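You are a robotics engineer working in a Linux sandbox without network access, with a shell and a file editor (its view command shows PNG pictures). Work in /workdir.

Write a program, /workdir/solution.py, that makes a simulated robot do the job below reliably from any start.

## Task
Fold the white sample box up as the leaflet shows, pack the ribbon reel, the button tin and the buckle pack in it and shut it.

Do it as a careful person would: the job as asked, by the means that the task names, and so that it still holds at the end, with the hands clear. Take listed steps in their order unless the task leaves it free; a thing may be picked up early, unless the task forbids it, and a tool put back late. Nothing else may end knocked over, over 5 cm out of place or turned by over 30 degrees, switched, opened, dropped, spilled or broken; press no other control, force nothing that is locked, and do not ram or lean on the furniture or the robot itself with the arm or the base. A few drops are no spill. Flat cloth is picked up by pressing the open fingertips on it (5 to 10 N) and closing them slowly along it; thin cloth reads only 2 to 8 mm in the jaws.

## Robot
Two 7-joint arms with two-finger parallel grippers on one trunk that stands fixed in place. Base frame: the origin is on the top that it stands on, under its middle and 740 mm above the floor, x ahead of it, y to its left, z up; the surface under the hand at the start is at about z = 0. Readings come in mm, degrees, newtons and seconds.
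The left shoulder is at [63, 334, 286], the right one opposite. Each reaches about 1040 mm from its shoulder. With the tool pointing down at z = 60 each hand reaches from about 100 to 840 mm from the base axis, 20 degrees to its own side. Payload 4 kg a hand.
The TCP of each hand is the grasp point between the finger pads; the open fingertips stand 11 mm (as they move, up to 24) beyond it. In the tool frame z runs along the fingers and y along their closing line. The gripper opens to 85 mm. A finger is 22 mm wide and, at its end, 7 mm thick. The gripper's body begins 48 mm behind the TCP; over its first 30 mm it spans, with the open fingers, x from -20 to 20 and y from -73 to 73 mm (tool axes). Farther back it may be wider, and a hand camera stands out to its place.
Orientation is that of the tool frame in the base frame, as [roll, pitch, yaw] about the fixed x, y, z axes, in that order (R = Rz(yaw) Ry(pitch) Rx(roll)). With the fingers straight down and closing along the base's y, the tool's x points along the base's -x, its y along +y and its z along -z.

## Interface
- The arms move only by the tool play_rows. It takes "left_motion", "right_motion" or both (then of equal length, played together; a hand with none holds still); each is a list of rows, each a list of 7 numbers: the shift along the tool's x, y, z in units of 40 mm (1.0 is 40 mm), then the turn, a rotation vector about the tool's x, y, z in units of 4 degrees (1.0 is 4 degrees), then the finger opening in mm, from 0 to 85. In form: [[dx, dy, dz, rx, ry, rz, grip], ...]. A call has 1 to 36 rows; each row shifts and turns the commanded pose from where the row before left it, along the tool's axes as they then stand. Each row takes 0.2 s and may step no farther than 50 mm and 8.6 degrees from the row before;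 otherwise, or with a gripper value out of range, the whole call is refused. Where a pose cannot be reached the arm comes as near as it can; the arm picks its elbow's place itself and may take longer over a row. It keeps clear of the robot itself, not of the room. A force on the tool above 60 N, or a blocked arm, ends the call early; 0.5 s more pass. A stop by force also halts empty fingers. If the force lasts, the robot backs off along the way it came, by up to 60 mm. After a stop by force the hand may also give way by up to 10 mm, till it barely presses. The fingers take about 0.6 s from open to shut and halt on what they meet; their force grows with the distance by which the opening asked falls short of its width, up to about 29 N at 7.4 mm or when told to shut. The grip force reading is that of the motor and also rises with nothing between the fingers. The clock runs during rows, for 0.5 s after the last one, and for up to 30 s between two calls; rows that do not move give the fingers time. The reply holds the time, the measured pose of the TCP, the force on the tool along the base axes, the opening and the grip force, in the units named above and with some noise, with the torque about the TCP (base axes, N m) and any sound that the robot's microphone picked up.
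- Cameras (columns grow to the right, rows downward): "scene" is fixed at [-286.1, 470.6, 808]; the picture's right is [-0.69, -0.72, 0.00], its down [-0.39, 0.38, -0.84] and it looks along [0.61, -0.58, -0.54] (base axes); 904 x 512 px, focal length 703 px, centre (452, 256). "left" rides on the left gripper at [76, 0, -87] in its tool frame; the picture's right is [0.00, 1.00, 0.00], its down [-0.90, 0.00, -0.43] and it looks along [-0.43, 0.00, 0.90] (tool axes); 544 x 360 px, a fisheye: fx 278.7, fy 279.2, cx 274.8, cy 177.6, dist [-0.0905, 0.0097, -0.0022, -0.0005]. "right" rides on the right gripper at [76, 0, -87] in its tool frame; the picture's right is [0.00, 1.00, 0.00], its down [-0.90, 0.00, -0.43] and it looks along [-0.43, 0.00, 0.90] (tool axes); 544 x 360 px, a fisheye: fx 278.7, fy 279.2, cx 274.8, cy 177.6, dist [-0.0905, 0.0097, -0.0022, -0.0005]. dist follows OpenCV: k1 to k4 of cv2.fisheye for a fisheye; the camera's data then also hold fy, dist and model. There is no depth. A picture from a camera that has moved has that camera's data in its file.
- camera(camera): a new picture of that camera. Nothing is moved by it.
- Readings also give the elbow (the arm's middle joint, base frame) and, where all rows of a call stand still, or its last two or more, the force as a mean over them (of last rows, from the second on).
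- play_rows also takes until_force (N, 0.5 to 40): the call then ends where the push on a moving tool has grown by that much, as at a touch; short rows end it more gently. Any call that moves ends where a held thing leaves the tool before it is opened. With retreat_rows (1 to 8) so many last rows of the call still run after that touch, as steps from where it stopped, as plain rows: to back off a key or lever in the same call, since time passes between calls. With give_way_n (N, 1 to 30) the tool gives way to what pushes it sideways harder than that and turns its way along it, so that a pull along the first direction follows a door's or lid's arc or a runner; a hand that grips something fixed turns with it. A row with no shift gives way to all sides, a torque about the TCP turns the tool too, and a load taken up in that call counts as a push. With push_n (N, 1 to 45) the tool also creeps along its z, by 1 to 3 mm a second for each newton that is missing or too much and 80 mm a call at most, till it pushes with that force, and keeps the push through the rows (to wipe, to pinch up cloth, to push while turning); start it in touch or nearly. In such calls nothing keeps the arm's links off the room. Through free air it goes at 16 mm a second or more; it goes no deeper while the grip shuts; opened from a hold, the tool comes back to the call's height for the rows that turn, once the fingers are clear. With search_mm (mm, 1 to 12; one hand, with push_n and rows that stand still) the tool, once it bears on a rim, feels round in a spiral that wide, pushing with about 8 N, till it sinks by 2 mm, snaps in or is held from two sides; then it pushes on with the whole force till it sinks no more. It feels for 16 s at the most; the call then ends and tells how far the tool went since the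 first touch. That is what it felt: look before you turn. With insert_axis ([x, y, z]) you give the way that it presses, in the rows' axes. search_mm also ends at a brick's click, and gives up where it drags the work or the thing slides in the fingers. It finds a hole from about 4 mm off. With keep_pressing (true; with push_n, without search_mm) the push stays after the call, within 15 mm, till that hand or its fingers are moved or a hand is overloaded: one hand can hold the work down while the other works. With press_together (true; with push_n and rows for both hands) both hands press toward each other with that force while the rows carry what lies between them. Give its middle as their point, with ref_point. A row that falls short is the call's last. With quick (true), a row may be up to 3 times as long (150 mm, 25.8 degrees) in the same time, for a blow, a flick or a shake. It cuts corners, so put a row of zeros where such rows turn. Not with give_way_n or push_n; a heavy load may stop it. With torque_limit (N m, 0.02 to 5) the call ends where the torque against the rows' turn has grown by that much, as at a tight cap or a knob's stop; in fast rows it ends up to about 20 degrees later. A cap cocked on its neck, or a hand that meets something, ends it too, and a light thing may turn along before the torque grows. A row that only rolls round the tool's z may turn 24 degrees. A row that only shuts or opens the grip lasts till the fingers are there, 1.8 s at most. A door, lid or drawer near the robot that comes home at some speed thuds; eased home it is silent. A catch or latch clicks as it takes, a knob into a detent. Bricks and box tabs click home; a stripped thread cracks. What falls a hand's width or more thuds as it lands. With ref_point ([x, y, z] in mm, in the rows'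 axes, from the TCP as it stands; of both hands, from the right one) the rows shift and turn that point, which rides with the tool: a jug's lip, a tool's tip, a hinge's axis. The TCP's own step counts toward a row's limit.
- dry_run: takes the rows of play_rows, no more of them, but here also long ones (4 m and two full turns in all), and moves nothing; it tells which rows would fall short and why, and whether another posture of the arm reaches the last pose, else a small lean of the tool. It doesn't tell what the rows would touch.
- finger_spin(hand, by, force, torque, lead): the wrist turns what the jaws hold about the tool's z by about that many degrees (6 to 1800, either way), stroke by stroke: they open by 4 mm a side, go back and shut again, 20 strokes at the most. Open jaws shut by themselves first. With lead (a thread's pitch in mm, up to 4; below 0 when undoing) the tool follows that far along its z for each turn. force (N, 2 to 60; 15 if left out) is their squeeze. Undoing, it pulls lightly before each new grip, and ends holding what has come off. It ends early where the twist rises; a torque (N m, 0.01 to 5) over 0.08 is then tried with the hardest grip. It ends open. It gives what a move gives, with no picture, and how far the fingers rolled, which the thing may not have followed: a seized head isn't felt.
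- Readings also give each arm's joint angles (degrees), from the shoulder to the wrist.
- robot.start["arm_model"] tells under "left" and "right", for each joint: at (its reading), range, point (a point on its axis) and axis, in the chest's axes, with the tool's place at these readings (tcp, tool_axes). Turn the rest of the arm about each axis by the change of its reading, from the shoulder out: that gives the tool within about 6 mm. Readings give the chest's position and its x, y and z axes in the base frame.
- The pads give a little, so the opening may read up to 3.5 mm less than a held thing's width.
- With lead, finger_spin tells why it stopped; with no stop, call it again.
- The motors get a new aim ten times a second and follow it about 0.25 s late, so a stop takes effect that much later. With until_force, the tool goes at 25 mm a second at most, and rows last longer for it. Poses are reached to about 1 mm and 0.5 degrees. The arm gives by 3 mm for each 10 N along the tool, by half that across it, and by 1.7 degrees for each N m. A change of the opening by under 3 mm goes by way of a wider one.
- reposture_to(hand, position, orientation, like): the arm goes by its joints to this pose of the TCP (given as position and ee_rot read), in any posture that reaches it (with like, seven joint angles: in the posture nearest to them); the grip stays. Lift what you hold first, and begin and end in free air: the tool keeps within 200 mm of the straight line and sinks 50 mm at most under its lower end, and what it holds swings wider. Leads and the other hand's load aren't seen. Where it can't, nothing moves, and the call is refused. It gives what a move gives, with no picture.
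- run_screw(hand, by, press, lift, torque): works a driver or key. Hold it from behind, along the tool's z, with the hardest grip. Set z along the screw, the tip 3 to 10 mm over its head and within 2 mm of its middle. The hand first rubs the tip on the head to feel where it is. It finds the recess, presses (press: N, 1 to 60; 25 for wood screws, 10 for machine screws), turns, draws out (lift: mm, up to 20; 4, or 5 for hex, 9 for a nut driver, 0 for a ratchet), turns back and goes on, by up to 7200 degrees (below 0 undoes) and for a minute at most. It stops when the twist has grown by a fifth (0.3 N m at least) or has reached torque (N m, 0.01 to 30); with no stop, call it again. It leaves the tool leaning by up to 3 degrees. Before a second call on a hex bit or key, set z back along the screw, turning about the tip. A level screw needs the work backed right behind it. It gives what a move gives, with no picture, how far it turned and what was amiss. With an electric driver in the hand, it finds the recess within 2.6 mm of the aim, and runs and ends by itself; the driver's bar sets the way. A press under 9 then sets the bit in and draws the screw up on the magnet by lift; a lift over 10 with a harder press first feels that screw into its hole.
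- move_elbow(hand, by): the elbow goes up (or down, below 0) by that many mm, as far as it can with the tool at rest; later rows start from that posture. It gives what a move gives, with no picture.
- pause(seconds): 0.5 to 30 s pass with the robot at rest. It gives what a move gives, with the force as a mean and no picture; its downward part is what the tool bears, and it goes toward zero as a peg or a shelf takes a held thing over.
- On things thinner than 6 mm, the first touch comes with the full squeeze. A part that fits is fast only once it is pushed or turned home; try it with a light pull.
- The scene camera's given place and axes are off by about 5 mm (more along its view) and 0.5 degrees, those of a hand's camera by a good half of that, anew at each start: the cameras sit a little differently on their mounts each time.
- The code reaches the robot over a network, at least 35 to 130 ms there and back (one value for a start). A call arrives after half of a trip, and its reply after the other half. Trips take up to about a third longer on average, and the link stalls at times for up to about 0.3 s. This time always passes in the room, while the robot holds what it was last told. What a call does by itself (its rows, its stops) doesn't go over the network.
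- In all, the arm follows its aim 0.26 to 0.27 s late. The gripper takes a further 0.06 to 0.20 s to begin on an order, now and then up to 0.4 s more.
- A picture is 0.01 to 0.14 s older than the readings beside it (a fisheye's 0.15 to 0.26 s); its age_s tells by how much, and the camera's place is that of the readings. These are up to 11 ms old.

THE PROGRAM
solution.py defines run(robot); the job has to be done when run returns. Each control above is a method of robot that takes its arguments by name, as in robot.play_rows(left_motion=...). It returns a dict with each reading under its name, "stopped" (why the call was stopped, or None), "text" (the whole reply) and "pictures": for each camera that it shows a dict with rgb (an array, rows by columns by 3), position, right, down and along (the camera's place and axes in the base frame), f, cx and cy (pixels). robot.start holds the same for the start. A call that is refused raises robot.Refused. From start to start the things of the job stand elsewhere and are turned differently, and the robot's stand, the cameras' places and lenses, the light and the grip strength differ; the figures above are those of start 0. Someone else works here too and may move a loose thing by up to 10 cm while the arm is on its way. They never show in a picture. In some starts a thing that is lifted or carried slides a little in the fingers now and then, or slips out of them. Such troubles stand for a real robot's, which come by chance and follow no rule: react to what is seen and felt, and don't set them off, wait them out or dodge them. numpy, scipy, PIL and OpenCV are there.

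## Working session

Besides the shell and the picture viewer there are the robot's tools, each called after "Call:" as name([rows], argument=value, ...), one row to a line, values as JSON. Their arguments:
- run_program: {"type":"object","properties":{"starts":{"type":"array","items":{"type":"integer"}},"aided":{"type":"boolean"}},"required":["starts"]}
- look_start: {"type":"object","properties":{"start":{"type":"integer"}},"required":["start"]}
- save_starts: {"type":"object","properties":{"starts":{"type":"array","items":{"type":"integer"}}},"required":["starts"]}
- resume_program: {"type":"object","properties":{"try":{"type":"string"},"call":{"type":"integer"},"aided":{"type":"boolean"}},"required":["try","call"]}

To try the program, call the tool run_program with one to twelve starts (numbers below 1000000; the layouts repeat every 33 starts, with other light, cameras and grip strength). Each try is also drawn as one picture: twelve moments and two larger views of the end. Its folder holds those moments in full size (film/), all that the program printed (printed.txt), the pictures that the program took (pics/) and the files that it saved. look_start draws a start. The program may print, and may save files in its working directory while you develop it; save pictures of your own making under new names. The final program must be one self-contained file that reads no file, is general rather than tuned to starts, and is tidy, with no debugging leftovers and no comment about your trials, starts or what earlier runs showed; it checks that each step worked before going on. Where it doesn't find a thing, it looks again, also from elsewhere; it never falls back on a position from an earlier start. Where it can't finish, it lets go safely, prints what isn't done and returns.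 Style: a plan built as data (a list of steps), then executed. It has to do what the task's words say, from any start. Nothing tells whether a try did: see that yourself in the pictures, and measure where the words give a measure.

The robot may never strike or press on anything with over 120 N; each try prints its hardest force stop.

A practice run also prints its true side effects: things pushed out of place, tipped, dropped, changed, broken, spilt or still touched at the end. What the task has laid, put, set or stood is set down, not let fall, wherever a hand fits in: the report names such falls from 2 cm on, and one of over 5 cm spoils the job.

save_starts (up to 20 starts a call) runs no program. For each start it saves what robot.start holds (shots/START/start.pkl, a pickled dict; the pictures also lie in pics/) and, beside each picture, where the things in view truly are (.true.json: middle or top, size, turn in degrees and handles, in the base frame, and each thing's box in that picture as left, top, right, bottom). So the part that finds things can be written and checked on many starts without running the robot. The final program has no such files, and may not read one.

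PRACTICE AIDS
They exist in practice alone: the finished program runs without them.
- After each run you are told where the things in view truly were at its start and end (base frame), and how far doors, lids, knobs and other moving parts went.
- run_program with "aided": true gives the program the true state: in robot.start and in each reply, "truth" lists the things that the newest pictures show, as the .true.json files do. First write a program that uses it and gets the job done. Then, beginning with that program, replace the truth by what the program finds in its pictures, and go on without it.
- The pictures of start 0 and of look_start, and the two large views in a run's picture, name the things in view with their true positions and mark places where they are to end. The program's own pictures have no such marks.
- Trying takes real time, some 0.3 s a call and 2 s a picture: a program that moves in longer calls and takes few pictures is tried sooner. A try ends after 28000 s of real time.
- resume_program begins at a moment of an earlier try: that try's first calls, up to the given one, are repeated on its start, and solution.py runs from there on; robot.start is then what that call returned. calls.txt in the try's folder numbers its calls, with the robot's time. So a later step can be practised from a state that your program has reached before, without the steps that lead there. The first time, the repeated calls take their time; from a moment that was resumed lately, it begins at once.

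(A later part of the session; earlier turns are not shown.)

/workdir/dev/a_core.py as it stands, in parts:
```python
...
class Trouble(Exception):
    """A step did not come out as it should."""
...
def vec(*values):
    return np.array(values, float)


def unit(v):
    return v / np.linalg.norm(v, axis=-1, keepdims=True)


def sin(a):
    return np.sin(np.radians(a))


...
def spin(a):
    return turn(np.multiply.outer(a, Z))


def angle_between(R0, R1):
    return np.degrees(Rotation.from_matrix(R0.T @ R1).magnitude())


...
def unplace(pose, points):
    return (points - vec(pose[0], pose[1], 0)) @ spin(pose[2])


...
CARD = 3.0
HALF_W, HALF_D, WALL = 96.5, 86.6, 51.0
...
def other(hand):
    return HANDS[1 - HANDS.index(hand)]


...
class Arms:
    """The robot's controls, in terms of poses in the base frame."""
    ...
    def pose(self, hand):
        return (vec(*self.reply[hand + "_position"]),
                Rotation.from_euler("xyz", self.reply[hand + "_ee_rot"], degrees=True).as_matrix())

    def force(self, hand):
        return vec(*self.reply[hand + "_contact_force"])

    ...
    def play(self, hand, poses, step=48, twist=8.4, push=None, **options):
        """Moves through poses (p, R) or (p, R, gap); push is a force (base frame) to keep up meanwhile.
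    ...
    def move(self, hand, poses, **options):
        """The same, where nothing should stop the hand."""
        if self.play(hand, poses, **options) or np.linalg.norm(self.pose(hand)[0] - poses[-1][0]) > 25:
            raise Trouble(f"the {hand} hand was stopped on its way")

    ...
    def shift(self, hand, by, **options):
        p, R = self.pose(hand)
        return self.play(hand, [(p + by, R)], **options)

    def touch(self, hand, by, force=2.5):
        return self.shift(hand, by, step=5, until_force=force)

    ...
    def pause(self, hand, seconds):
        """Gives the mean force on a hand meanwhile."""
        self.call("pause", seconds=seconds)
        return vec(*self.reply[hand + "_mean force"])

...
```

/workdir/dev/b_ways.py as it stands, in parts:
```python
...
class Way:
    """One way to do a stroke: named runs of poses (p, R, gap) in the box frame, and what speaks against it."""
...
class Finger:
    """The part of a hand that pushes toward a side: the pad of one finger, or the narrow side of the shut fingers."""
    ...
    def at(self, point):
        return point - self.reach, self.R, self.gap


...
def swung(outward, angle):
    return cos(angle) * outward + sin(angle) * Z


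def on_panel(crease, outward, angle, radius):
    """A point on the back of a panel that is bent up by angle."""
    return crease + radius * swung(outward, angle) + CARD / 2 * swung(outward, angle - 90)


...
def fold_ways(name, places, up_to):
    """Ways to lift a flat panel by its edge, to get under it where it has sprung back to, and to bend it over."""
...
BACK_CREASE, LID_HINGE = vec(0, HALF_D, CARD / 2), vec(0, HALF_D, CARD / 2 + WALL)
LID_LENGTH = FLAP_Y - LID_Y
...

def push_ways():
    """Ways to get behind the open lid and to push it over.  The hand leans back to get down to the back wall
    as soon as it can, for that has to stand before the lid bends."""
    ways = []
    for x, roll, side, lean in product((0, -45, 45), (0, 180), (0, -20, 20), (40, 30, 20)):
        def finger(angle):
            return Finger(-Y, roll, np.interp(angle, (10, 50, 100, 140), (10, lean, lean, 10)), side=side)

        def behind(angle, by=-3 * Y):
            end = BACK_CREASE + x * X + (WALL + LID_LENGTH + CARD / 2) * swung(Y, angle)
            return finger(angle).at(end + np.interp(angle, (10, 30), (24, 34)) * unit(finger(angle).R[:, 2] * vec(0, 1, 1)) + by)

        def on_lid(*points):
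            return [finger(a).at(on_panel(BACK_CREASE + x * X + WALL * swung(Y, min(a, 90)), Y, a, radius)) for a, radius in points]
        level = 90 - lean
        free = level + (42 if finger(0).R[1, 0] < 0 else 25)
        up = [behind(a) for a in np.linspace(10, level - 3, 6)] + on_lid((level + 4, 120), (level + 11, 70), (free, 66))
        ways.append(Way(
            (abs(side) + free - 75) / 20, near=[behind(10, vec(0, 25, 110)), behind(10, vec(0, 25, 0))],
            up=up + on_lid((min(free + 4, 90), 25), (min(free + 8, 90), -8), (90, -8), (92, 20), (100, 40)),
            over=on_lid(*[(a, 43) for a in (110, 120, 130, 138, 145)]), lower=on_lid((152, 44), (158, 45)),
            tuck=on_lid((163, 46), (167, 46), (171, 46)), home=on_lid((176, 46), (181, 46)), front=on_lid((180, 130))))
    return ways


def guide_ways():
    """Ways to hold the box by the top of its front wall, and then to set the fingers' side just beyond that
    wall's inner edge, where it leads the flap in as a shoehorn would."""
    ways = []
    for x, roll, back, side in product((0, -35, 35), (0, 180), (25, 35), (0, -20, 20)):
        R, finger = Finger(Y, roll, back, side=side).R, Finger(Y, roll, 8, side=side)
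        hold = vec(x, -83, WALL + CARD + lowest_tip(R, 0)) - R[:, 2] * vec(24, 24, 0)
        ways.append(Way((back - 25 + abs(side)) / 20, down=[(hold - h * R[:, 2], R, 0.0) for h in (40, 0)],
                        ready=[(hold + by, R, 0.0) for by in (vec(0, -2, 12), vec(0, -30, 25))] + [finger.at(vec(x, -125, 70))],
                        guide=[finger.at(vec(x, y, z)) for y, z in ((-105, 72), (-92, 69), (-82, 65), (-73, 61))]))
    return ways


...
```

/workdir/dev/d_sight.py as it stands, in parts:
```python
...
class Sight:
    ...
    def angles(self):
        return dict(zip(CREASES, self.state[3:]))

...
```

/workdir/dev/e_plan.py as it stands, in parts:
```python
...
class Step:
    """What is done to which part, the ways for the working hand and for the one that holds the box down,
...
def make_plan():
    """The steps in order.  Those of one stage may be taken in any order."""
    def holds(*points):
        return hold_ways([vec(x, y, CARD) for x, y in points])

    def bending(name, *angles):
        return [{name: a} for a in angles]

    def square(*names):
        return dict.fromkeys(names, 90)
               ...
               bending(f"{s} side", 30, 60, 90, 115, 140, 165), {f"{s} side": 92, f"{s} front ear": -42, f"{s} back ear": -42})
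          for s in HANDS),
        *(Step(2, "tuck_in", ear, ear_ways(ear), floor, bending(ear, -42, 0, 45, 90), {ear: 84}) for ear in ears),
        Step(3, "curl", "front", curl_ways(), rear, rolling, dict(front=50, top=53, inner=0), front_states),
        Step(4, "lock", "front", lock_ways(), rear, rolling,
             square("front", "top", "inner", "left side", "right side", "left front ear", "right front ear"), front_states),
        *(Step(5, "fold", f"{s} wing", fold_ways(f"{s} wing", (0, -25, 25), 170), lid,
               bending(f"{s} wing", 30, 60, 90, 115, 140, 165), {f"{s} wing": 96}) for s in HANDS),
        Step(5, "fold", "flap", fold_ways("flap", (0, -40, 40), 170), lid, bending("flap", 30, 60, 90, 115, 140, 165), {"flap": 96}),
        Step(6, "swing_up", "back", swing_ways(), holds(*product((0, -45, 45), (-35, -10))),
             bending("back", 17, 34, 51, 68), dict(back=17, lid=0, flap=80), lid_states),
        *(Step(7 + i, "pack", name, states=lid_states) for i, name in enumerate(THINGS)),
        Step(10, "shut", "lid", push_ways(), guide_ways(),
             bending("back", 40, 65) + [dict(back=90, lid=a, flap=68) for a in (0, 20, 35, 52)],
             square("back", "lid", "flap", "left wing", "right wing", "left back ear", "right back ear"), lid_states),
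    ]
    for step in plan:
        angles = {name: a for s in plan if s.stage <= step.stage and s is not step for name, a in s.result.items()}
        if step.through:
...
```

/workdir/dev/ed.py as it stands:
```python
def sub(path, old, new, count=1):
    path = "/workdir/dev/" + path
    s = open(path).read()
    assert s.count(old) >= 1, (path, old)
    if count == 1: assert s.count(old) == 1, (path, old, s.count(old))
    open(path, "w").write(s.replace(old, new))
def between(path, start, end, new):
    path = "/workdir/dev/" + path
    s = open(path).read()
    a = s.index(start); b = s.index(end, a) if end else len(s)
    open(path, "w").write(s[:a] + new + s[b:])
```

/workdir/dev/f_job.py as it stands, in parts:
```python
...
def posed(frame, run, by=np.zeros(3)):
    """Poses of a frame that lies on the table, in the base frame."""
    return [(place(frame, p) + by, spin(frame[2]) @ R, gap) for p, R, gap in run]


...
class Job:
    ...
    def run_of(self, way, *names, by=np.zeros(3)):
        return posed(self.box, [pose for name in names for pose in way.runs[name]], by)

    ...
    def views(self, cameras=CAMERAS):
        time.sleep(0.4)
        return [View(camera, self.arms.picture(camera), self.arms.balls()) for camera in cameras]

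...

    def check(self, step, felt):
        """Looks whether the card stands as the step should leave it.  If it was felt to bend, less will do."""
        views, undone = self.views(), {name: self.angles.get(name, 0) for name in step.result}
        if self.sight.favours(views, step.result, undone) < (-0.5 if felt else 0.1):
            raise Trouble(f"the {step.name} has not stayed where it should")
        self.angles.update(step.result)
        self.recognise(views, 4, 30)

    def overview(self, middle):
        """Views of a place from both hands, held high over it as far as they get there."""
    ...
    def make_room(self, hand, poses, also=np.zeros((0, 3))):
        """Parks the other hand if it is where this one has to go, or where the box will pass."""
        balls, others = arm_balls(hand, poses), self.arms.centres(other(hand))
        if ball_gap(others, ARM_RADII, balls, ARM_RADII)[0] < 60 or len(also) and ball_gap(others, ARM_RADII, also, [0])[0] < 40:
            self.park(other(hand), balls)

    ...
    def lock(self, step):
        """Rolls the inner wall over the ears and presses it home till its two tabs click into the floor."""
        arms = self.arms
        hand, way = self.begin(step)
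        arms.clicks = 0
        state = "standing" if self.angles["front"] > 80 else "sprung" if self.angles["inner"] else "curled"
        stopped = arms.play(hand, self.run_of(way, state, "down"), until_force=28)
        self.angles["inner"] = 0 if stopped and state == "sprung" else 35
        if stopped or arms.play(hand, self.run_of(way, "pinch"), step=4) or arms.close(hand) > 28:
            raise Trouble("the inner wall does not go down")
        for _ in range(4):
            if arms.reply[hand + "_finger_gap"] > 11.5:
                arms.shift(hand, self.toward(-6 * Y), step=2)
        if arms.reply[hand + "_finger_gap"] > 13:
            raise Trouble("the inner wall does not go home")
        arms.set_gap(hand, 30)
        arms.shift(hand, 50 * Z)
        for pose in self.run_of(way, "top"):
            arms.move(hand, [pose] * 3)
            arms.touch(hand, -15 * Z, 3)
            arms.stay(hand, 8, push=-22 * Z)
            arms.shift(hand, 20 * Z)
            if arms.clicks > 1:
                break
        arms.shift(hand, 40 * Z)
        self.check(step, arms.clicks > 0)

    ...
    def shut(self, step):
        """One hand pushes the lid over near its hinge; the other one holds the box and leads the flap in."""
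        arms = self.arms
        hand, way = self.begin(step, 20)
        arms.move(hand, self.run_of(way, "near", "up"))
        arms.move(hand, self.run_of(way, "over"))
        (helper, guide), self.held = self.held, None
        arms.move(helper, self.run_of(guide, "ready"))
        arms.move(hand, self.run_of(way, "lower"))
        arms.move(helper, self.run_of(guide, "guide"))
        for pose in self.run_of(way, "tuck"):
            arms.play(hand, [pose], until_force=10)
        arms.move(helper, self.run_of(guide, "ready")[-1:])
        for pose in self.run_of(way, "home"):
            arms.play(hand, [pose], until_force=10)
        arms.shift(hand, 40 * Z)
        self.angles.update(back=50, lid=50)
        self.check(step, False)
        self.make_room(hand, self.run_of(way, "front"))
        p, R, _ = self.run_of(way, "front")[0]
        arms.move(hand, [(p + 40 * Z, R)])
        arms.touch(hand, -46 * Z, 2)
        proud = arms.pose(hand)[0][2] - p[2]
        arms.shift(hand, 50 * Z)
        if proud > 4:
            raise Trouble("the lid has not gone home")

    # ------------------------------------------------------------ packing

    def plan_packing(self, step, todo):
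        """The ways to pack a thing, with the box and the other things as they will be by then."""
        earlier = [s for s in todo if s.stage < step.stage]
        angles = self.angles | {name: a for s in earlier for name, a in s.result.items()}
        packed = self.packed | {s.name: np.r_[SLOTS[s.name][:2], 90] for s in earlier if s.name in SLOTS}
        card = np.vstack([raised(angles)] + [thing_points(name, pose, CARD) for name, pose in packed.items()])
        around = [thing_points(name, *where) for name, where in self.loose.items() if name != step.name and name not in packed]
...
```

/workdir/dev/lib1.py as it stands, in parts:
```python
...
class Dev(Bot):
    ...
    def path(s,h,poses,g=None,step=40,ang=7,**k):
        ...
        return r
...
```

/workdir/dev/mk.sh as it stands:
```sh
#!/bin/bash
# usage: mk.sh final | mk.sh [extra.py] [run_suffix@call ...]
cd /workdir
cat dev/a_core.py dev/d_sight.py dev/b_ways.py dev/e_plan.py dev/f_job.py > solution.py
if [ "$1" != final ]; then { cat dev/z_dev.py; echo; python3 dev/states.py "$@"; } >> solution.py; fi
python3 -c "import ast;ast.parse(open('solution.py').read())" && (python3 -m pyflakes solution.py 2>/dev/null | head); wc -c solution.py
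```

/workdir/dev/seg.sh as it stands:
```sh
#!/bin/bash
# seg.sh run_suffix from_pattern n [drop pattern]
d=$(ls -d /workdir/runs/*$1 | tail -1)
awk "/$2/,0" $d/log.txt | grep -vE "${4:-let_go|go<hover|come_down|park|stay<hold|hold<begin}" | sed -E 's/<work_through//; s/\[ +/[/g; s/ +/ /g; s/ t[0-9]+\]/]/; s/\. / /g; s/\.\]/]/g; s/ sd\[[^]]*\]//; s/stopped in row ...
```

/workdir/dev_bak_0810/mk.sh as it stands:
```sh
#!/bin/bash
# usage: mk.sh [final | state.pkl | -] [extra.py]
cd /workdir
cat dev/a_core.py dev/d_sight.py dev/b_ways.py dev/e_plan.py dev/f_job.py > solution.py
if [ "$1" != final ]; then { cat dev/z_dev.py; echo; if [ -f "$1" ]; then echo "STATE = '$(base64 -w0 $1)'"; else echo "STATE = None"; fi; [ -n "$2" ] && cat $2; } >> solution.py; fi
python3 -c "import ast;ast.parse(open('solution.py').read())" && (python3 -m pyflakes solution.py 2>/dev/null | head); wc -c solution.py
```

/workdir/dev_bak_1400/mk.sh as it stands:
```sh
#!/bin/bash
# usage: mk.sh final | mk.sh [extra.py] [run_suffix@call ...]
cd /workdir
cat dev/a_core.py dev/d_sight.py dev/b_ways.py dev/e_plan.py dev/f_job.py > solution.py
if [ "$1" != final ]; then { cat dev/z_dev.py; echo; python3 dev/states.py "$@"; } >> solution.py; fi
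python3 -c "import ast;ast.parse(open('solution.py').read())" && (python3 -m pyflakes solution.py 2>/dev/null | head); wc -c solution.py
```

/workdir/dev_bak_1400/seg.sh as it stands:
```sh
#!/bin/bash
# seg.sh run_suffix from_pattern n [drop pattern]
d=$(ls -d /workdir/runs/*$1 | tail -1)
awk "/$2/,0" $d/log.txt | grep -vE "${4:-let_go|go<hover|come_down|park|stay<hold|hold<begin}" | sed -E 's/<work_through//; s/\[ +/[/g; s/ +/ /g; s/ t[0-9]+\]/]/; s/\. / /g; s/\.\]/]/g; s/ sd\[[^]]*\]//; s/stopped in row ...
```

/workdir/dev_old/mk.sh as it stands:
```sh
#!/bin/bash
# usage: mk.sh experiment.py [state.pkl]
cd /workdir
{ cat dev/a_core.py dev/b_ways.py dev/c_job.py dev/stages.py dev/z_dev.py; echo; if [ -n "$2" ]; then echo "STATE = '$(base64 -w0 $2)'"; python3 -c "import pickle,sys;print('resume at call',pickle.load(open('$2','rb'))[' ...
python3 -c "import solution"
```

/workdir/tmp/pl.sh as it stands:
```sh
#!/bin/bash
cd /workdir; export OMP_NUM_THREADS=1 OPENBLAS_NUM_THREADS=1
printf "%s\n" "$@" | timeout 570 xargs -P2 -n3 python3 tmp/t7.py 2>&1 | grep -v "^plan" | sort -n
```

```bash
cd /workdir; cat > tmp/ed3.py <<'EOF'
import sys; sys.path.insert(0, "/workdir/dev")
from ed import *
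between("b_ways.py", "def push_ways", "def guide_ways", '''def push_ways():
    """Ways to get behind the open lid and to push it over.  The hand leans back to get down to the back wall
    as soon as it can, for that has to stand before the lid bends."""
    ways = []
    for x, roll, side, lean in product((0, -45, 45), (0, 180), (0, -20, 20), (40, 30, 20)):
        def finger(angle):
            return Finger(-Y, roll, np.interp(angle, (10, 50, 100, 140), (10, lean, lean, 10)), side=side)

        def behind(angle, by=-3 * Y):
            end = BACK_CREASE + x * X + (WALL + LID_LENGTH + CARD / 2) * swung(Y, angle)
            return finger(angle).at(end + np.interp(angle, (10, 30), (24, 34)) * unit(finger(angle).R[:, 2] * vec(0, 1, 1)) + by)

        def on_lid(*points):
            return [finger(a).at(on_panel(LID_HINGE + x * X, Y, a, radius)) for a, radius in points]
        raised_to = 90 - lean + (42 if finger(0).R[1, 0] < 0 else 25)
        up = [behind(a) for a in np.linspace(10, 87 - lean, 6)]
        up += [finger(90).at(vec(x, y, z)) for y, z in ((147, 128), (143, 70), (146, 17), (146, 17))]
        up += [finger(90).at(on_panel(BACK_CREASE + x * X, Y, a, 42)) for a in (30, 50, 70, 90)]
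        if raised_to < 105:
            ways.append(Way(
                (abs(side) + raised_to - 75) / 20, near=[behind(10, vec(0, 25, 110)), behind(10, vec(0, 25, 0))], up=up,
                over=on_lid((90, -9), (92, 20), (100, 40), *[(a, 43) for a in (110, 120, 130, 138, 145)]),
                lower=on_lid((152, 44), (158, 45)), tuck=on_lid((163, 46), (167, 46), (171, 46)),
                home=on_lid((176, 46), (181, 46)), front=on_lid((180, 130))))
    return ways


''')
sub("b_ways.py", "((-105, 72), (-92, 69), (-82, 65), (-73, 61))", "((-108, 77), (-95, 71), (-84, 65), (-74, 61))")
sub("e_plan.py", '''Step(5, "fold", "flap", fold_ways("flap", (0, -40, 40), 170), lid, bending("flap", 30, 60, 90, 115, 140, 165), {"flap": 96}),''',
 '''Step(5, "fold", "flap", fold_ways("flap", (0, -40, 40), 116), lid, bending("flap", 30, 60, 90, 115), {"flap": 66}),''')
sub("e_plan.py", "dict(back=17, lid=0, flap=80)", "dict(back=17, lid=0, flap=63)")
sub("e_plan.py", '''    """The steps in order.  Those of one stage may be taken in any order."""''',
 '''    """The steps in order.  Those of one stage may be taken in any order.  The flap is bent less than the
    other panels, as it is its spring against the front wall that keeps the lid shut."""''')
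between("f_job.py", '''        arms.shift(hand, 40 * Z)
        self.angles.update(back=50''', '''    # ------------------------------------------------------------ packing''', '''        arms.pause(hand, 5)
        arms.shift(hand, 40 * Z)
        self.make_room(hand, self.run_of(way, "front"))
        p, R, _ = self.run_of(way, "front")[0]
        arms.move(hand, [(p + 40 * Z, R)])
        arms.touch(hand, -46 * Z, 2)
        proud = arms.pose(hand)[0][2] - p[2]
        arms.shift(hand, 50 * Z)
        if proud > 4:
            raise Trouble("the lid has not gone home")
        self.check(step, False, self.overview(self.box))

''')
sub("f_job.py", '''        (helper, guide), self.held = self.held, None
''', '''        self.angles.update(back=50, lid=50)
        (helper, guide), self.held = self.held, None
''')
sub("f_job.py", '''    def check(self, step, felt):''', '''    def check(self, step, felt, views=None):''')
sub("f_job.py", "views, undone = self.views(), {", "views, undone = views or self.views(), {")
EOF
python3 tmp/ed3.py; grep -n "away = over" dev/b_ways.py; grep -n "over = \[narrow" dev/b_ways.py; dev/mk.sh final;  tmp/pl.sh 0 3 14 16 9 10 2>&1 | tail -12; grep -A14 "== shut" runs/069_start47/log.txt | head -16 | sed -E 's/\[ +/[/g; s/ +/ /g; s/ sd\[[^]]*\]//' | cut -c1-150
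```

```text
85:        away = over[-2::-2] + [(over[0][0] + 30 * Z + 10 * outward, *over[0][1:])]
84:        over = [narrow.at(on_panel(crease, outward, a, width - 11)) for a in np.r_[95:up_to - 4:10, up_to]]
96998 solution.py
0 62s rs1 >>R9 ls1 lfe1 rbe1 rfe1 lbe1 f1 f1 f1 rw2 lw3 b1 rr2 bt2 bp0 l2
3 12s ls2 >>L3 rs2 rfe1 lfe2 lbe3 >>L36 rbe3 f1 f1 f1 lw1 rw2 b1 rr2 bt1 bp2 l2
9 14s ls3 >>L19R13R2R21 rs2 lfe1 rfe2 >>R37 lbe1 rbe4 f4 >>L9 f2 f2 lw2 rw4 b2 rr2 bt2 bp2 l2
10 26s >>R3 rs2 >>L21 ls2 rbe1 lbe3 rfe4 >>R24 lfe2 f3 f3 f3 >>R28L3 rw2 lw3 b2 rr2 bt3 bp5 >>L3 l2
14 41s rs5 >>L7 ls2 rbe1 >>L6 rfe2 >>R42L8 lbe2 lfe3 >>R21R18 f3 f2 f2 >>R15 lw2 >>L29R6 rw1 b2 rr2 bt0 bp0 >>R4 l2
16 21s rs7 >>R9 ls2 lfe1 rbe2 rfe2 >>L24 lbe3 f3 f3 >>L22 f2 lw2 >>L7 rw2 b2 rr0 bt2 bp2 l2
== shut: lid at call 601, box [184.5 -222.5 -154. ]
 [602 t906] go<hover L[35.7 -110. 177.2] F[0.2 0.8 -1.1] g0 | 
 likeliest {} true {'back': 17, 'lid': 6}
 fit@605 share 0.80 n305 moved[-0.8 0. -0.1] ERR[-0.3 -1.4 -0.1] 
 [606 t909] move<come_down L[35.8 -110.6 115.9] F[0.1 -0.3 -0.5] g0 | 
 [607 t910] move<reach L[33.4 -92.3 91.7] F[0.1 -0.4 0.3] g0 | 
 [608 t910] move<reach L[34.7 -92.4 93.3] F[0.1 -0. 0.4] g0 | 
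 [609 t912] touch<come_down L[35.4 -92.5 77.7] F[-0.4 -0.3 -0.5] g0 touch | 
 [610 t913] stay<hold L[35.4 -91.2 77.2] F[-1.9 -3.6 16.6] g0 H22 | 
 [611 t914] hold<begin L[35.4 -92.6 77.3] F[0.1 -1.3 18.3] g0 H18 | 
!! shut: Trouble there is no free path for the right hand
 [612 t926] release<work_through R[279.8 -232.6 301.3] F[-0.2 -0.1 0.2] g52 H19 | 
 [613 t927] let_go<release L[33.9 -95.3 105.5] F[-0.5 -0.1 0. ] g0 | 
 [614 t928] let_go<release L[35. -112.1 117.6] F[-0.2 -0.1 -0.8] g0 | 
 [615 t932] park<overview L[-83.4 -91.7 389.9] F[0.1 0. 0.5] g0 | 
--
```

```bash
cd /workdir; dev/mk.sh
```

```text
106188 solution.py
```

Call:
run_program(starts=[33,36,49,55], aided=true)

```text
start 33: the program ran to its end; ended at 772 s after 548 calls; force stops 0; side effects: none; picture: runs/070_start33/film.png
truly, at the start (base frame, mm): white sample box middle [462.0, -267.0, 2.0], turned 12.0 degrees; ribbon reel middle [793.0, -621.0, 19.0], turned 44.0 degrees; white sample box inside top [461.0, -265.0, 3.0], turned 12.0 degrees; button tin middle [735.0, -559.0, 18.0], turned 44.0 degrees; buckle pack middle [667.0, -488.0, 18.0], turned 44.0 degrees; sample box leaflet middle [281.0, -534.0, 133.0], turned 152.0 degrees; white sample box left front ear middle [366.0, -402.0, 2.0], turned to -0.0 degrees (shut 90.0, open 0.0); white sample box left side middle [342.0, -292.0, 2.0], turned to 0.0 degrees (shut 90.0, open 0.0); white sample box right lid wing middle [525.0, -26.0, 2.0], turned to 0.0 degrees (shut 90.0, open 0.0); white sample box wall top middle [491.0, -405.0, 2.0], turned to -0.0 degrees (shut 90.0, open 0.0); white sample box inner wall middle [497.0, -433.0, 2.0], turned to -0.0 degrees (shut 90.0, open 0.0); white sample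 box front wall middle [485.0, -377.0, 2.0], turned to -0.0 degrees (shut 90.0, open 0.0); white sample box right back ear middle [558.0, -132.0, 2.0], turned to 0.0 degrees (shut 90.0, open 0.0); white sample box lid middle [416.0, -52.0, 2.0], turned to -0.0 degrees (shut 90.0, open 0.0); white sample box lid flap middle [395.0, 48.0, 2.0], turned to 0.0 degrees (shut 90.0, open 0.0); white sample box back wall middle [438.0, -157.0, 2.0], turned to -0.0 degrees (shut 90.0, open 0.0)
truly, at the end (base frame, mm): white sample box middle [273.0, 16.0, 2.0], turned -147.0 degrees; ribbon reel middle [308.0, 42.0, 13.0], turned 96.0 degrees; white sample box inside top [274.0, 14.0, 3.0], turned -147.0 degrees; button tin middle [234.0, 3.0, 12.0], turned -48.0 degrees; buckle pack middle [300.0, -24.0, 12.0], turned -56.0 degrees; white sample box lid flap middle [410.0, -193.0, 139.0], turned to 65.1 degrees (shut 90.0, open 0.0); white sample box left lid wing middle [450.0, -91.0, 80.0], turned to 97.7 degrees (shut 90.0, open 0.0); white sample box lid middle [382.0, -149.0, 63.0], turned to 36.3 degrees (shut 90.0, open 0.0); white sample box wall top middle [228.0, 85.0, 52.0], turned to 91.4 degrees (shut 90.0, open 0.0); white sample box right side middle [193.0, -38.0, 27.0], turned to 89.3 degrees (shut 90.0, open 0.0); white sample box right lid wing middle [301.0, -189.0, 80.0], turned to 98.5 degrees (shut 90.0, open 0.0); white sample box front wall middle [226.0, 88.0, 27.0], turned to 89.4 degrees (shut 90.0, open 0.0); white sample box inner wall middle [230.0, 82.0, 27.0], turned to 87.8 degrees (shut 90.0, open 0.0); white sample box left back ear middle [378.0, -19.0, 27.0], turned to 82.7 degrees (shut 90.0, open 0.0); white sample box right back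 ear middle [264.0, -95.0, 27.0], turned to 82.4 degrees (shut 90.0, open 0.0); white sample box back wall middle [335.0, -78.0, 5.0], turned to 6.9 degrees (shut 90.0, open 0.0)
truly, parts that move: white sample box left front ear turns from 90 (shut) to 0 (open) degrees: -0 at the start, -75.1 to 144.5 on the way, 89.6 at the end; white sample box left side turns from 90 (shut) to 0 (open) degrees: 0 at the start, 0 to 159.9 on the way, 89.4 at the end; white sample box right lid wing turns from 90 (shut) to 0 (open) degrees: 0 at the start, 0 to 169.5 on the way, 98.5 at the end; white sample box wall top turns from 90 (shut) to 0 (open) degrees: -0 at the start, -0 to 97.4 on the way, 91.4 at the end; white sample box inner wall turns from 90 (shut) to 0 (open) degrees: -0 at the start, -1.6 to 108.9 on the way, 87.8 at the end; white sample box front wall turns from 90 (shut) to 0 (open) degrees: -0 at the start, -0.1 to 90.7 on the way, 89.4 at the end; white sample box right back ear turns from 90 (shut) to 0 (open) degrees: 0 at the start, -71.9 to 145.8 on the way, 82.4 at the end; white sample box lid turns from 90 (shut) to 0 (open) degrees: -0 at the start, -0.4 to 78.1 on the way, 36.3 at the end
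Stopped: the box is not to be seen as it should be.  Not done: shut: lid.
calls 548 t772 cpu122 slides 1 maxerr 201.0 short 0; 463:lids:the lid has not gone home; 479:lids:the box is not to be seen as it should b; 496:lids:the box is not to be seen as it should b; 512:lids:the box is not to be seen as it should b; 528:lids:the box is not to be seen as it should b; 544:lids:the box is not to be seen as it should b

start 36: the program ran to its end; ended at 660 s after 503 calls; force stops 2, the hardest at 60 N; side effects: none; picture: runs/070_start36/film.png
truly, at the start (base frame, mm): white sample box middle [295.0, 423.0, 2.0], turned 140.0 degrees; ribbon reel middle [529.0, 639.0, 19.0], turned -120.0 degrees; white sample box inside top [294.0, 422.0, 3.0], turned 140.0 degrees; button tin middle [602.0, 596.0, 18.0], turned -120.0 degrees; buckle pack middle [687.0, 546.0, 18.0], turned -120.0 degrees; white sample box inner wall middle [404.0, 552.0, 2.0], turned to -0.0 degrees (shut 90.0, open 0.0); white sample box wall top middle [386.0, 531.0, 2.0], turned to -0.0 degrees (shut 90.0, open 0.0); sample box leaflet middle [533.0, 175.0, 133.0], turned -138.0 degrees; white sample box front wall middle [368.0, 509.0, 2.0], turned to -0.0 degrees (shut 90.0, open 0.0); white sample box left front ear middle [461.0, 430.0, 2.0], turned to -0.0 degrees (shut 90.0, open 0.0); trimmings board middle [611.0, 591.0, 5.0], turned -120.0 degrees; white sample box right front ear middle [274.0, 588.0, 2.0], turned to -0.0 degrees (shut 90.0, open 0.0); white sample box left lid wing middle [237.0, 181.0, 2.0], turned to 0.0 degrees (shut 90.0, open 0.0); white sample box left side middle [388.0, 344.0, 2.0], turned to 0.0 degrees (shut 90.0, open 0.0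); white sample box left back ear middle [316.0, 259.0, 2.0], turned to 0.0 degrees (shut 90.0, open 0.0); white sample box right side middle [202.0, 502.0, 2.0], turned to 0.0 degrees (shut 90.0, open 0.0)
truly, at the end (base frame, mm): white sample box wall top middle [210.0, 148.0, 53.0], turned to 88.8 degrees (shut 90.0, open 0.0); white sample box front wall middle [208.0, 145.0, 27.0], turned to 89.4 degrees (shut 90.0, open 0.0); white sample box inner wall middle [212.0, 152.0, 28.0], turned to 90.4 degrees (shut 90.0, open 0.0); white sample box right side middle [335.0, 176.0, 27.0], turned to 89.7 degrees (shut 90.0, open 0.0); white sample box right lid wing middle [331.0, 183.0, 29.0], turned to 96.1 degrees (shut 90.0, open 0.0); white sample box lid flap middle [214.0, 156.0, 25.0], turned to 85.1 degrees (shut 90.0, open 0.0); white sample box lid middle [253.0, 228.0, 49.0], turned to 94.6 degrees (shut 90.0, open 0.0); sample box leaflet middle [533.0, 175.0, 133.0], turned -138.0 degrees; white sample box left lid wing middle [173.0, 268.0, 29.0], turned to 96.7 degrees (shut 90.0, open 0.0); white sample box back wall middle [291.0, 299.0, 27.0], turned to 87.7 degrees (shut 90.0, open 0.0); white sample box left side middle [164.0, 268.0, 27.0], turned to 89.7 degrees (shut 90.0, open 0.0); checked neckerchief middle [228.0, -255.0, 21.0]
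truly, parts that move: white sample box inner wall turns from 90 (shut) to 0 (open) degrees: -0 at the start, -0 to 108.2 on the way, 90.4 at the end; white sample box wall top turns from 90 (shut) to 0 (open) degrees: -0 at the start, -0 to 97.7 on the way, 88.8 at the end; white sample box front wall turns from 90 (shut) to 0 (open) degrees: -0 at the start, -0 to 90.8 on the way, 89.4 at the end; white sample box left front ear turns from 90 (shut) to 0 (open) degrees: -0 at the start, -68.1 to 145 on the way, 89.6 at the end; white sample box right front ear turns from 90 (shut) to 0 (open) degrees: -0 at the start, -76 to 144 on the way, 89.6 at the end; white sample box left lid wing turns from 90 (shut) to 0 (open) degrees: 0 at the start, 0 to 166.9 on the way, 96.7 at the end; white sample box left side turns from 90 (shut) to 0 (open) degrees: 0 at the start, 0 to 157.8 on the way, 89.7 at the end; white sample box left back ear turns from 90 (shut) to 0 (open) degrees: 0 at the start, -68 to 145.9 on the way, 89.5 at the end
The box is folded, packed and shut.
calls 503 t660 cpu47 slides 2 maxerr 2.5 short 0; 455:lids:the left hand was stopped on its way

start 49: the program ran to its end; ended at 716 s after 529 calls; force stops 0; side effects: none; picture: runs/070_start49/film.png
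truly, at the start (base frame, mm): white sample box middle [106.0, 165.0, 2.0], turned -10.0 degrees; ribbon reel middle [234.0, -118.0, 19.0], turned 99.0 degrees; white sample box inside top [107.0, 167.0, 3.0], turned -10.0 degrees; button tin middle [150.0, -132.0, 18.0], turned 99.0 degrees; buckle pack middle [53.0, -147.0, 18.0], turned 99.0 degrees; white sample box right lid wing middle [255.0, 365.0, 2.0], turned to 0.0 degrees (shut 90.0, open 0.0); white sample box right back ear middle [246.0, 254.0, 2.0], turned to 0.0 degrees (shut 90.0, open 0.0); white sample box right side middle [227.0, 144.0, 2.0], turned to 0.0 degrees (shut 90.0, open 0.0); white sample box lid middle [144.0, 381.0, 2.0], turned to 0.0 degrees (shut 90.0, open 0.0); white sample box back wall middle [126.0, 276.0, 2.0], turned to -0.0 degrees (shut 90.0, open 0.0); white sample box lid flap middle [162.0, 482.0, 2.0], turned to 0.0 degrees (shut 90.0, open 0.0); white sample box right front ear middle [207.0, 34.0, 2.0], turned to -0.0 degrees (shut 90.0, open 0.0); trimmings board middle [140.0, -133.0, 5.0], turned 99.0 degrees
truly, at the end (base frame, mm): white sample box wall top middle [260.0, 33.0, 53.0], turned to 88.8 degrees (shut 90.0, open 0.0); white sample box front wall middle [260.0, 30.0, 27.0], turned to 89.4 degrees (shut 90.0, open 0.0); white sample box inner wall middle [260.0, 37.0, 28.0], turned to 90.4 degrees (shut 90.0, open 0.0); white sample box right lid wing middle [352.0, 116.0, 30.0], turned to 98.2 degrees (shut 90.0, open 0.0); white sample box right side middle [360.0, 113.0, 27.0], turned to 89.5 degrees (shut 90.0, open 0.0); white sample box lid middle [263.0, 122.0, 49.0], turned to 92.3 degrees (shut 90.0, open 0.0); white sample box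 back wall middle [266.0, 203.0, 27.0], turned to 90.0 degrees (shut 90.0, open 0.0); white sample box left side middle [166.0, 120.0, 27.0], turned to 89.5 degrees (shut 90.0, open 0.0); trimmings board middle [140.0, -133.0, 5.0], turned 99.0 degrees
truly, parts that move: white sample box right lid wing turns from 90 (shut) to 0 (open) degrees: 0 at the start, 0 to 168.8 on the way, 98.2 at the end; white sample box right back ear turns from 90 (shut) to 0 (open) degrees: 0 at the start, -75.3 to 147.4 on the way, 89.6 at the end; white sample box right side turns from 90 (shut) to 0 (open) degrees: 0 at the start, 0 to 160 on the way, 89.5 at the end; white sample box lid turns from 90 (shut) to 0 (open) degrees: 0 at the start, -0.5 to 92.3 on the way, 92.3 at the end; white sample box back wall turns from 90 (shut) to 0 (open) degrees: -0 at the start, -1 to 90.5 on the way, 90 at the end; white sample box lid flap turns from 90 (shut) to 0 (open) degrees: 0 at the start, -0.1 to 113.1 on the way, 87.9 at the end; white sample box right front ear turns from 90 (shut) to 0 (open) degrees: -0 at the start, -75.3 to 144 on the way, 89.6 at the end; white sample box front wall turns from 90 (shut) to 0 (open) degrees: -0 at the start, -0.1 to 90.5 on the way, 89.4 at the end
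The box is folded, packed and shut.
calls 529 t716 cpu72 slides 3 maxerr 7.0 short 0

start 55: the program ran to its end; ended at 1100 s after 797 calls; force stops 0; side effects: ribbon was dropped, not set down; ribbon reel was let fall 14 cm into its place; picture: runs/070_start55/film.png
truly, at the start (base frame, mm): white sample box middle [120.0, 161.0, 2.0], turned 176.0 degrees; ribbon reel middle [213.0, 630.0, 19.0], turned -165.0 degrees; white sample box inside top [120.0, 159.0, 3.0], turned 176.0 degrees; button tin middle [235.0, 547.0, 18.0], turned -165.0 degrees; buckle pack middle [261.0, 453.0, 18.0], turned -165.0 degrees; sample box leaflet middle [502.0, 124.0, 133.0], turned -110.0 degrees; teal t-shirt middle [528.0, 604.0, 36.0]; sample basket middle [520.0, 600.0, 30.0], turned -90.0 degrees; white sample box left back ear middle [235.0, 42.0, 2.0], turned to 0.0 degrees (shut 90.0, open 0.0); white sample box left side middle [242.0, 154.0, 2.0], turned to 0.0 degrees (shut 90.0, open 0.0); white sample box left lid wing middle [218.0, -68.0, 2.0], turned to 0.0 degrees (shut 90.0, open 0.0); white sample box left front ear middle [249.0, 266.0, 2.0], turned to -0.0 degrees (shut 90.0, open 0.0); white sample box back wall middle [113.0, 49.0, 2.0], turned to -0.0 degrees (shut 90.0, open 0.0); white sample box lid middle [107.0, -58.0, 2.0], turned to 0.0 degrees (shut 90.0, open 0.0); trimmings board middle [238.0, 538.0, 5.0], turned -165.0 degrees; white sample box front wall middle [127.0, 273.0, 2.0], turned to -0.0 degrees (shut 90.0, open 0.0)
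truly, at the end (base frame, mm): white sample box middle [284.0, -279.0, 2.0], turned -167.0 degrees; ribbon reel middle [277.0, -41.0, 10.0], turned 170.0 degrees; white sample box inside top [284.0, -280.0, 3.0], turned -167.0 degrees; button tin middle [235.0, 547.0, 18.0], turned -165.0 degrees; buckle pack middle [261.0, 453.0, 18.0], turned -165.0 degrees; white sample box wall top middle [266.0, -197.0, 53.0], turned to 88.9 degrees (shut 90.0, open 0.0); white sample box inner wall middle [266.0, -201.0, 28.0], turned to 90.3 degrees (shut 90.0, open 0.0); white sample box front wall middle [265.0, -194.0, 27.0], turned to 89.4 degrees (shut 90.0, open 0.0); sample box leaflet middle [502.0, 124.0, 133.0], turned -110.0 degrees; white sample box left side middle [378.0, -257.0, 27.0], turned to 89.1 degrees (shut 90.0, open 0.0); white sample box left back ear middle [370.0, -348.0, 27.0], turned to 83.3 degrees (shut 90.0, open 0.0); white sample box right side middle [189.0, -300.0, 27.0], turned to 89.1 degrees (shut 90.0, open 0.0); white sample box right back ear middle [236.0, -379.0, 27.0], turned to 81.7 degrees (shut 90.0, open 0.0); white sample box back wall middle [308.0, -387.0, 8.0], turned to 15.7 degrees (shut 90.0, open 0.0); white sample box left lid wing middle [417.0, -463.0, 63.0], turned to 97.9 degrees (shut 90.0, open 0.0); white sample box lid middle [330.0, -486.0, 44.0], turned to 4.7 degrees (shut 90.0, open 0.0)
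truly, parts that move: white sample box left back ear turns from 90 (shut) to 0 (open) degrees: 0 at the start, -73.5 to 147 on the way, 83.3 at the end; white sample box left side turns from 90 (shut) to 0 (open) degrees: 0 at the start, 0 to 159.5 on the way, 89.1 at the end; white sample box left lid wing turns from 90 (shut) to 0 (open) degrees: 0 at the start, 0 to 168 on the way, 97.9 at the end; white sample box left front ear turns from 90 (shut) to 0 (open) degrees: -0 at the start, -73.5 to 144.3 on the way, 89.6 at the end; white sample box back wall turns from 90 (shut) to 0 (open) degrees: -0 at the start, -0.2 to 51.2 on the way, 15.7 at the end; white sample box lid turns from 90 (shut) to 0 (open) degrees: 0 at the start, -0.5 to 19.3 on the way, 4.7 at the end; white sample box front wall turns from 90 (shut) to 0 (open) degrees: -0 at the start, -0 to 90.4 on the way, 89.4 at the end; white sample box wall top turns from 90 (shut) to 0 (open) degrees: -0 at the start, -0 to 97.6 on the way, 88.9 at the end
Stopped: the ribbon reel is not to be seen.  Not done: pack: ribbon reel, pack: button tin, pack: buckle pack, shut: lid.
calls 797 t1100 cpu111 slides 5 maxerr 7.1 short 14; 330:rwf:the right wing has not stayed where it s; 399:rwf:the right wing has not stayed where it s; 438:rwf:the right wing has not stayed where it s; 481:rwf:the right wing has not stayed where it s; 520:rwf:the right wing has not stayed where it s; 674:rrp:the left hand was stopped on its way; 705:rrp:the ribbon reel is not to be seen; 727:rrp:the ribbon reel is not to be seen
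```

```bash
cd /workdir; D='let_go|go<hover|come_down|stay<hold|hold<begin|reach<|<reach|raise_el|search|likeliest|fit@|park|release'; W=170 dev/seg.sh 070_start33 "== shut" 16 "$D"; echo; W=200 dev/seg.sh 070_start36 "== shut" 22 "$D"; echo; W=150 dev/seg.sh 070_start49 "== shut" 12 "$D"
```

```text
== shut: lid at call 431, box [375.7 -128.4 -133.8]
 [447] move<begin R[44.9 334.9 146.4] F[0.2 -0.1 0.4] g0 E176/50 H21 | 
 [448] move<shut R[45 111.6 54.6] F[-0.8 0.3 -0.9] g0 E191/33 H-0 | top=91 inner=88 lid=33 flap=68 back=10 box[302 -33 -138]
 [449] move<shut R[45.7 67.3 100.3] F[-0.3 1.6 1.8] g0 E193/36 H0 | lid=54 flap=79 back=20
 [450] move<shut L[-42 -139.2 94.4] F[0.7 0.3 0.1] g0 | 
 [451] move<shut R[45.4 59.9 93 ] F[-1 0.7 1.4] g0 | lid=59 flap=89 back=17
 [452] move<shut L[-43.4 -89 83.7] F[-0.6 0.2 -0.2] g0 | 
 [453] shut R[44.2 58.5 89.5] F[1 -0.8 3 ] g0 | lid=61 flap=93 back=16
 [454] shut R[45.1 56.9 86.1] F[-1.2 1.6 2.7] g0 | lid=66 back=12
 [455] shut R[45 57 83.1] F[0.1 0.6 2.8] g0 | lid=69 back=8
 [456] move<shut L[-42.3 -139 93.3] F[-0.4 -0.1 0.5] g0 | 
 [457] shut R[44.4 55.5 78 ] F[-2 1 2.8] g0 | lid=76 back=2
 [458] shut R[45.4 55.1 75.9] F[1.2 0.6 5.2] g0 | lid=78 back=0
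 [459] pause<shut L[-42.3 -139 93.1] F[-0.1 -0 0 ] g0 R[45.4 55.1 75.9] F[0.9 1.2 4.7] g0 | 
 [460] shut R[45.1 55.3 114.6] F[-0.2 0.5 -0.2] g0 | lid=59 flap=66 back=19
 [461] move<shut R[44.9 -27 116.3] F[0.4 1.1 0.4] g0 | lid=63 back=24 box[274 14 -146]

== shut: lid at call 437, box [255.7 232.6 -24.5]
 [454] move<begin L[44.3 334.3 147.1] F[0.1 -0.5 -0.8] g0 E5/64 H20 | 
 [455] move<shut L[45.4 224.5 143.1] F[0.8 1 0.2] g0 E24/66 H1 STOP row 12 (right hand): the force on the tool passed its limit at 60 N (the readings are from after th | inner=88 top=92 lid=13 back=39
!! shut: Trouble the left hand was stopped on its way
== shut: lid at call 463, box [249.7 222.5 -24.9]
 [478] move<begin L[52.6 333.8 149.9] F[0 0.2 -0.4] g0 H18 | 
 [479] move<shut L[49.9 112.5 55.6] F[-1.4 2.1 0.2] g0 H22 | inner=90 top=89 lbe=89 lid=26 back=84 rbe=89 box[248 219 -26]
 [480] move<shut L[52.6 66.8 102.4] F[-0.1 1.1 1.3] g0 H20 | lid=52 back=89
 [481] move<shut R[-32.1 -138.9 82.3] F[0 1.3 0 ] g0 | 
 [482] move<shut L[52.4 61.6 93.6] F[-0 1.2 2 ] g0 | lid=62 back=90
 [483] move<shut R[-35.2 -89.1 83.6] F[0.3 -1.6 0.5] g0 | flap=93
 [484] shut L[53.6 58.6 93.3] F[1 5.5 12.3] g0 | flap=96
 [485] shut L[52.6 56.6 89.4] F[0.1 0.3 0.6] g0 touch | lid=74 flap=97 back=89 box[249 222 -28]
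 [486] shut L[52.6 56.6 85.8] F[-0.4 0.1 6.1] g0 | lid=78 flap=94
 [487] move<shut R[-35.2 -139.6 93.4] F[-0.8 0.2 0.4] g0 | 
 [488] shut L[52.5 56 80.9] F[0.8 -0.4 5.6] g0 | lid=86 flap=91 back=87
 [489] shut L[52.4 55.4 77.1] F[0.7 -0.9 7.4] g0 | lid=94 flap=85
 [490] pause<shut L[52.4 55.5 77 ] F[0.5 -0.7 8.6] g0 R[-35.1 -139.3 93 ] F[0.1 -0.1 -0 ] g0 | 
 [491] shut L[51.7 55.3 114.1] F[1.8 0.6 0.3] g0 | 
 [492] move<shut L[52.2 -26.9 117 ] F[-0.1 0.7 0.7] g0 | 
 [493] touch<shut L[53 -26.3 74.7] F[0.1 0.9 0.7] g0 touch | 
 [494] shut L[52.5 -27.1 126.3] F[0.7 -1.2 0.8] g0 | 

== shut: lid at call 485, box [263.4 120.1 360.1]
 [504] move<begin L[53.7 332 148.6] F[-0.1 -0.2 0.1] g0 E93/137 H19 | 
 [505] move<shut L[48.8 115.8 56.2] F[-0.2 3.6 0.2] g0 E61/128 H19 | rbe=89 lid=24 back=80 lbe=89 box[264 118 -1]
 [506] move<shut L[51.6 64.8 102 ] F[-0.1 0.8 2.4] g0 E58/128 H20 | lid=50 back=90
 [507] move<shut R[-35.4 -137.7 85.4] F[0.2 -0.4 0.5] g0 | 
 [508] move<shut L[52.4 61.2 94 ] F[0 0.9 4.1] g0 | lid=62
 [509] move<shut R[-35.9 -88.6 82.7] F[0.1 -2.7 -0.1] g0 E62/43 | lid=60 flap=91
 [510] shut L[53.8 58.7 91.2] F[0.4 3.2 8.2] g0 | lid=65 flap=99
 [511] shut L[53.6 56.8 86.5] F[1.8 2.9 6.1] g0 | lid=72 flap=105
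 [512] shut L[53.3 56.4 84.6] F[1.9 2.2 7.5] g0 | lid=75
 [513] move<shut R[-34.6 -137.9 95.2] F[-0.7 -0.7 0 ] g0 | lid=77 flap=97
 [514] shut L[52.8 55.8 81.4] F[2.7 0.3 6.1] g0 | lid=81
```

```bash
cd /workdir; cat > tmp/exp36.py <<'EOF'

def run(robot):
    arms = Arms(robot); arms.gap.update(left=0.0, right=0.0)
    box = BOX; hand = HAND
    p, R = arms.pose(hand)
    ways = push_ways()
    way = min(ways, key=lambda w: np.linalg.norm(posed(box, [w.start])[0][0] - p) + angle_between(posed(box, [w.start])[0][1], R) + LEAN * abs(w.runs["up"][-1][1][1, 2] + sin(WANT)))
    print("lean", np.degrees(np.arcsin(-way.runs["up"][-1][1][1, 2])).round(), "xaxis", way.runs["up"][-1][1][:, 0])
    T = {}
    def tell(tag):
        r = arms.reply
        T.update({t["name"].replace("white sample box", "").strip(): t for t in r.get("truth") or []})
        print(tag, unplace(box, vec(*r[hand + "_position"])).round(), (arms.force(hand) @ spin(box[2])).round(), (arms.force(other(hand)) @ spin(box[2])).round(),
              [round(T[n]["now"]) for n in ("back wall", "lid", "lid flap") if n in T], unplace(box, vec(*T[""]["centre"]))[:2].round() if "" in T else "", (r["stopped"] or "")[:30])
    for k, pose in enumerate(posed(box, way.runs["near"] + way.runs["up"])):
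        stop = arms.play(hand, [pose]); tell(k)
        if stop: break
BOX, HAND, LEAN, WANT = vec(255.7, 232.6, -24.5), "left", 1, 40
EOF
grep -A40 "== shut" runs/070_start36/log.txt | grep -E "fit@|go<hover" | head -5 | sed -E 's/\[ +/[/g; s/ +/ /g' | cut -c1-150; dev/mk.sh tmp/exp36.py
```

```text
 [438 t576] go<hover R[-54.9 -109.9 175.1] F[0. -0.3 0.5] g0 | 
 fit@441 share 0.80 n385 moved[-0. -0.3 0. ] sd[0.6 1.3 0.1] ERR[-0.4 -1.8 -0.5] 
 [449 t588] go<hover L[44.8 335.2 237.2] F[-0.7 -0.6 -0.6] g0 E3/61 H19 | 
 fit@452 share 0.88 n380 moved[0.4 1.1 0. ] sd[0.6 1.2 0.1] ERR[0.1 -0.7 -0.5] 
 fit@463 share 0.79 n487 moved[-6.3 -10.8 -0.5] sd[0.6 0.9 0.1] ERR[-0.3 -0.5 0.1] 
107357 solution.py
```

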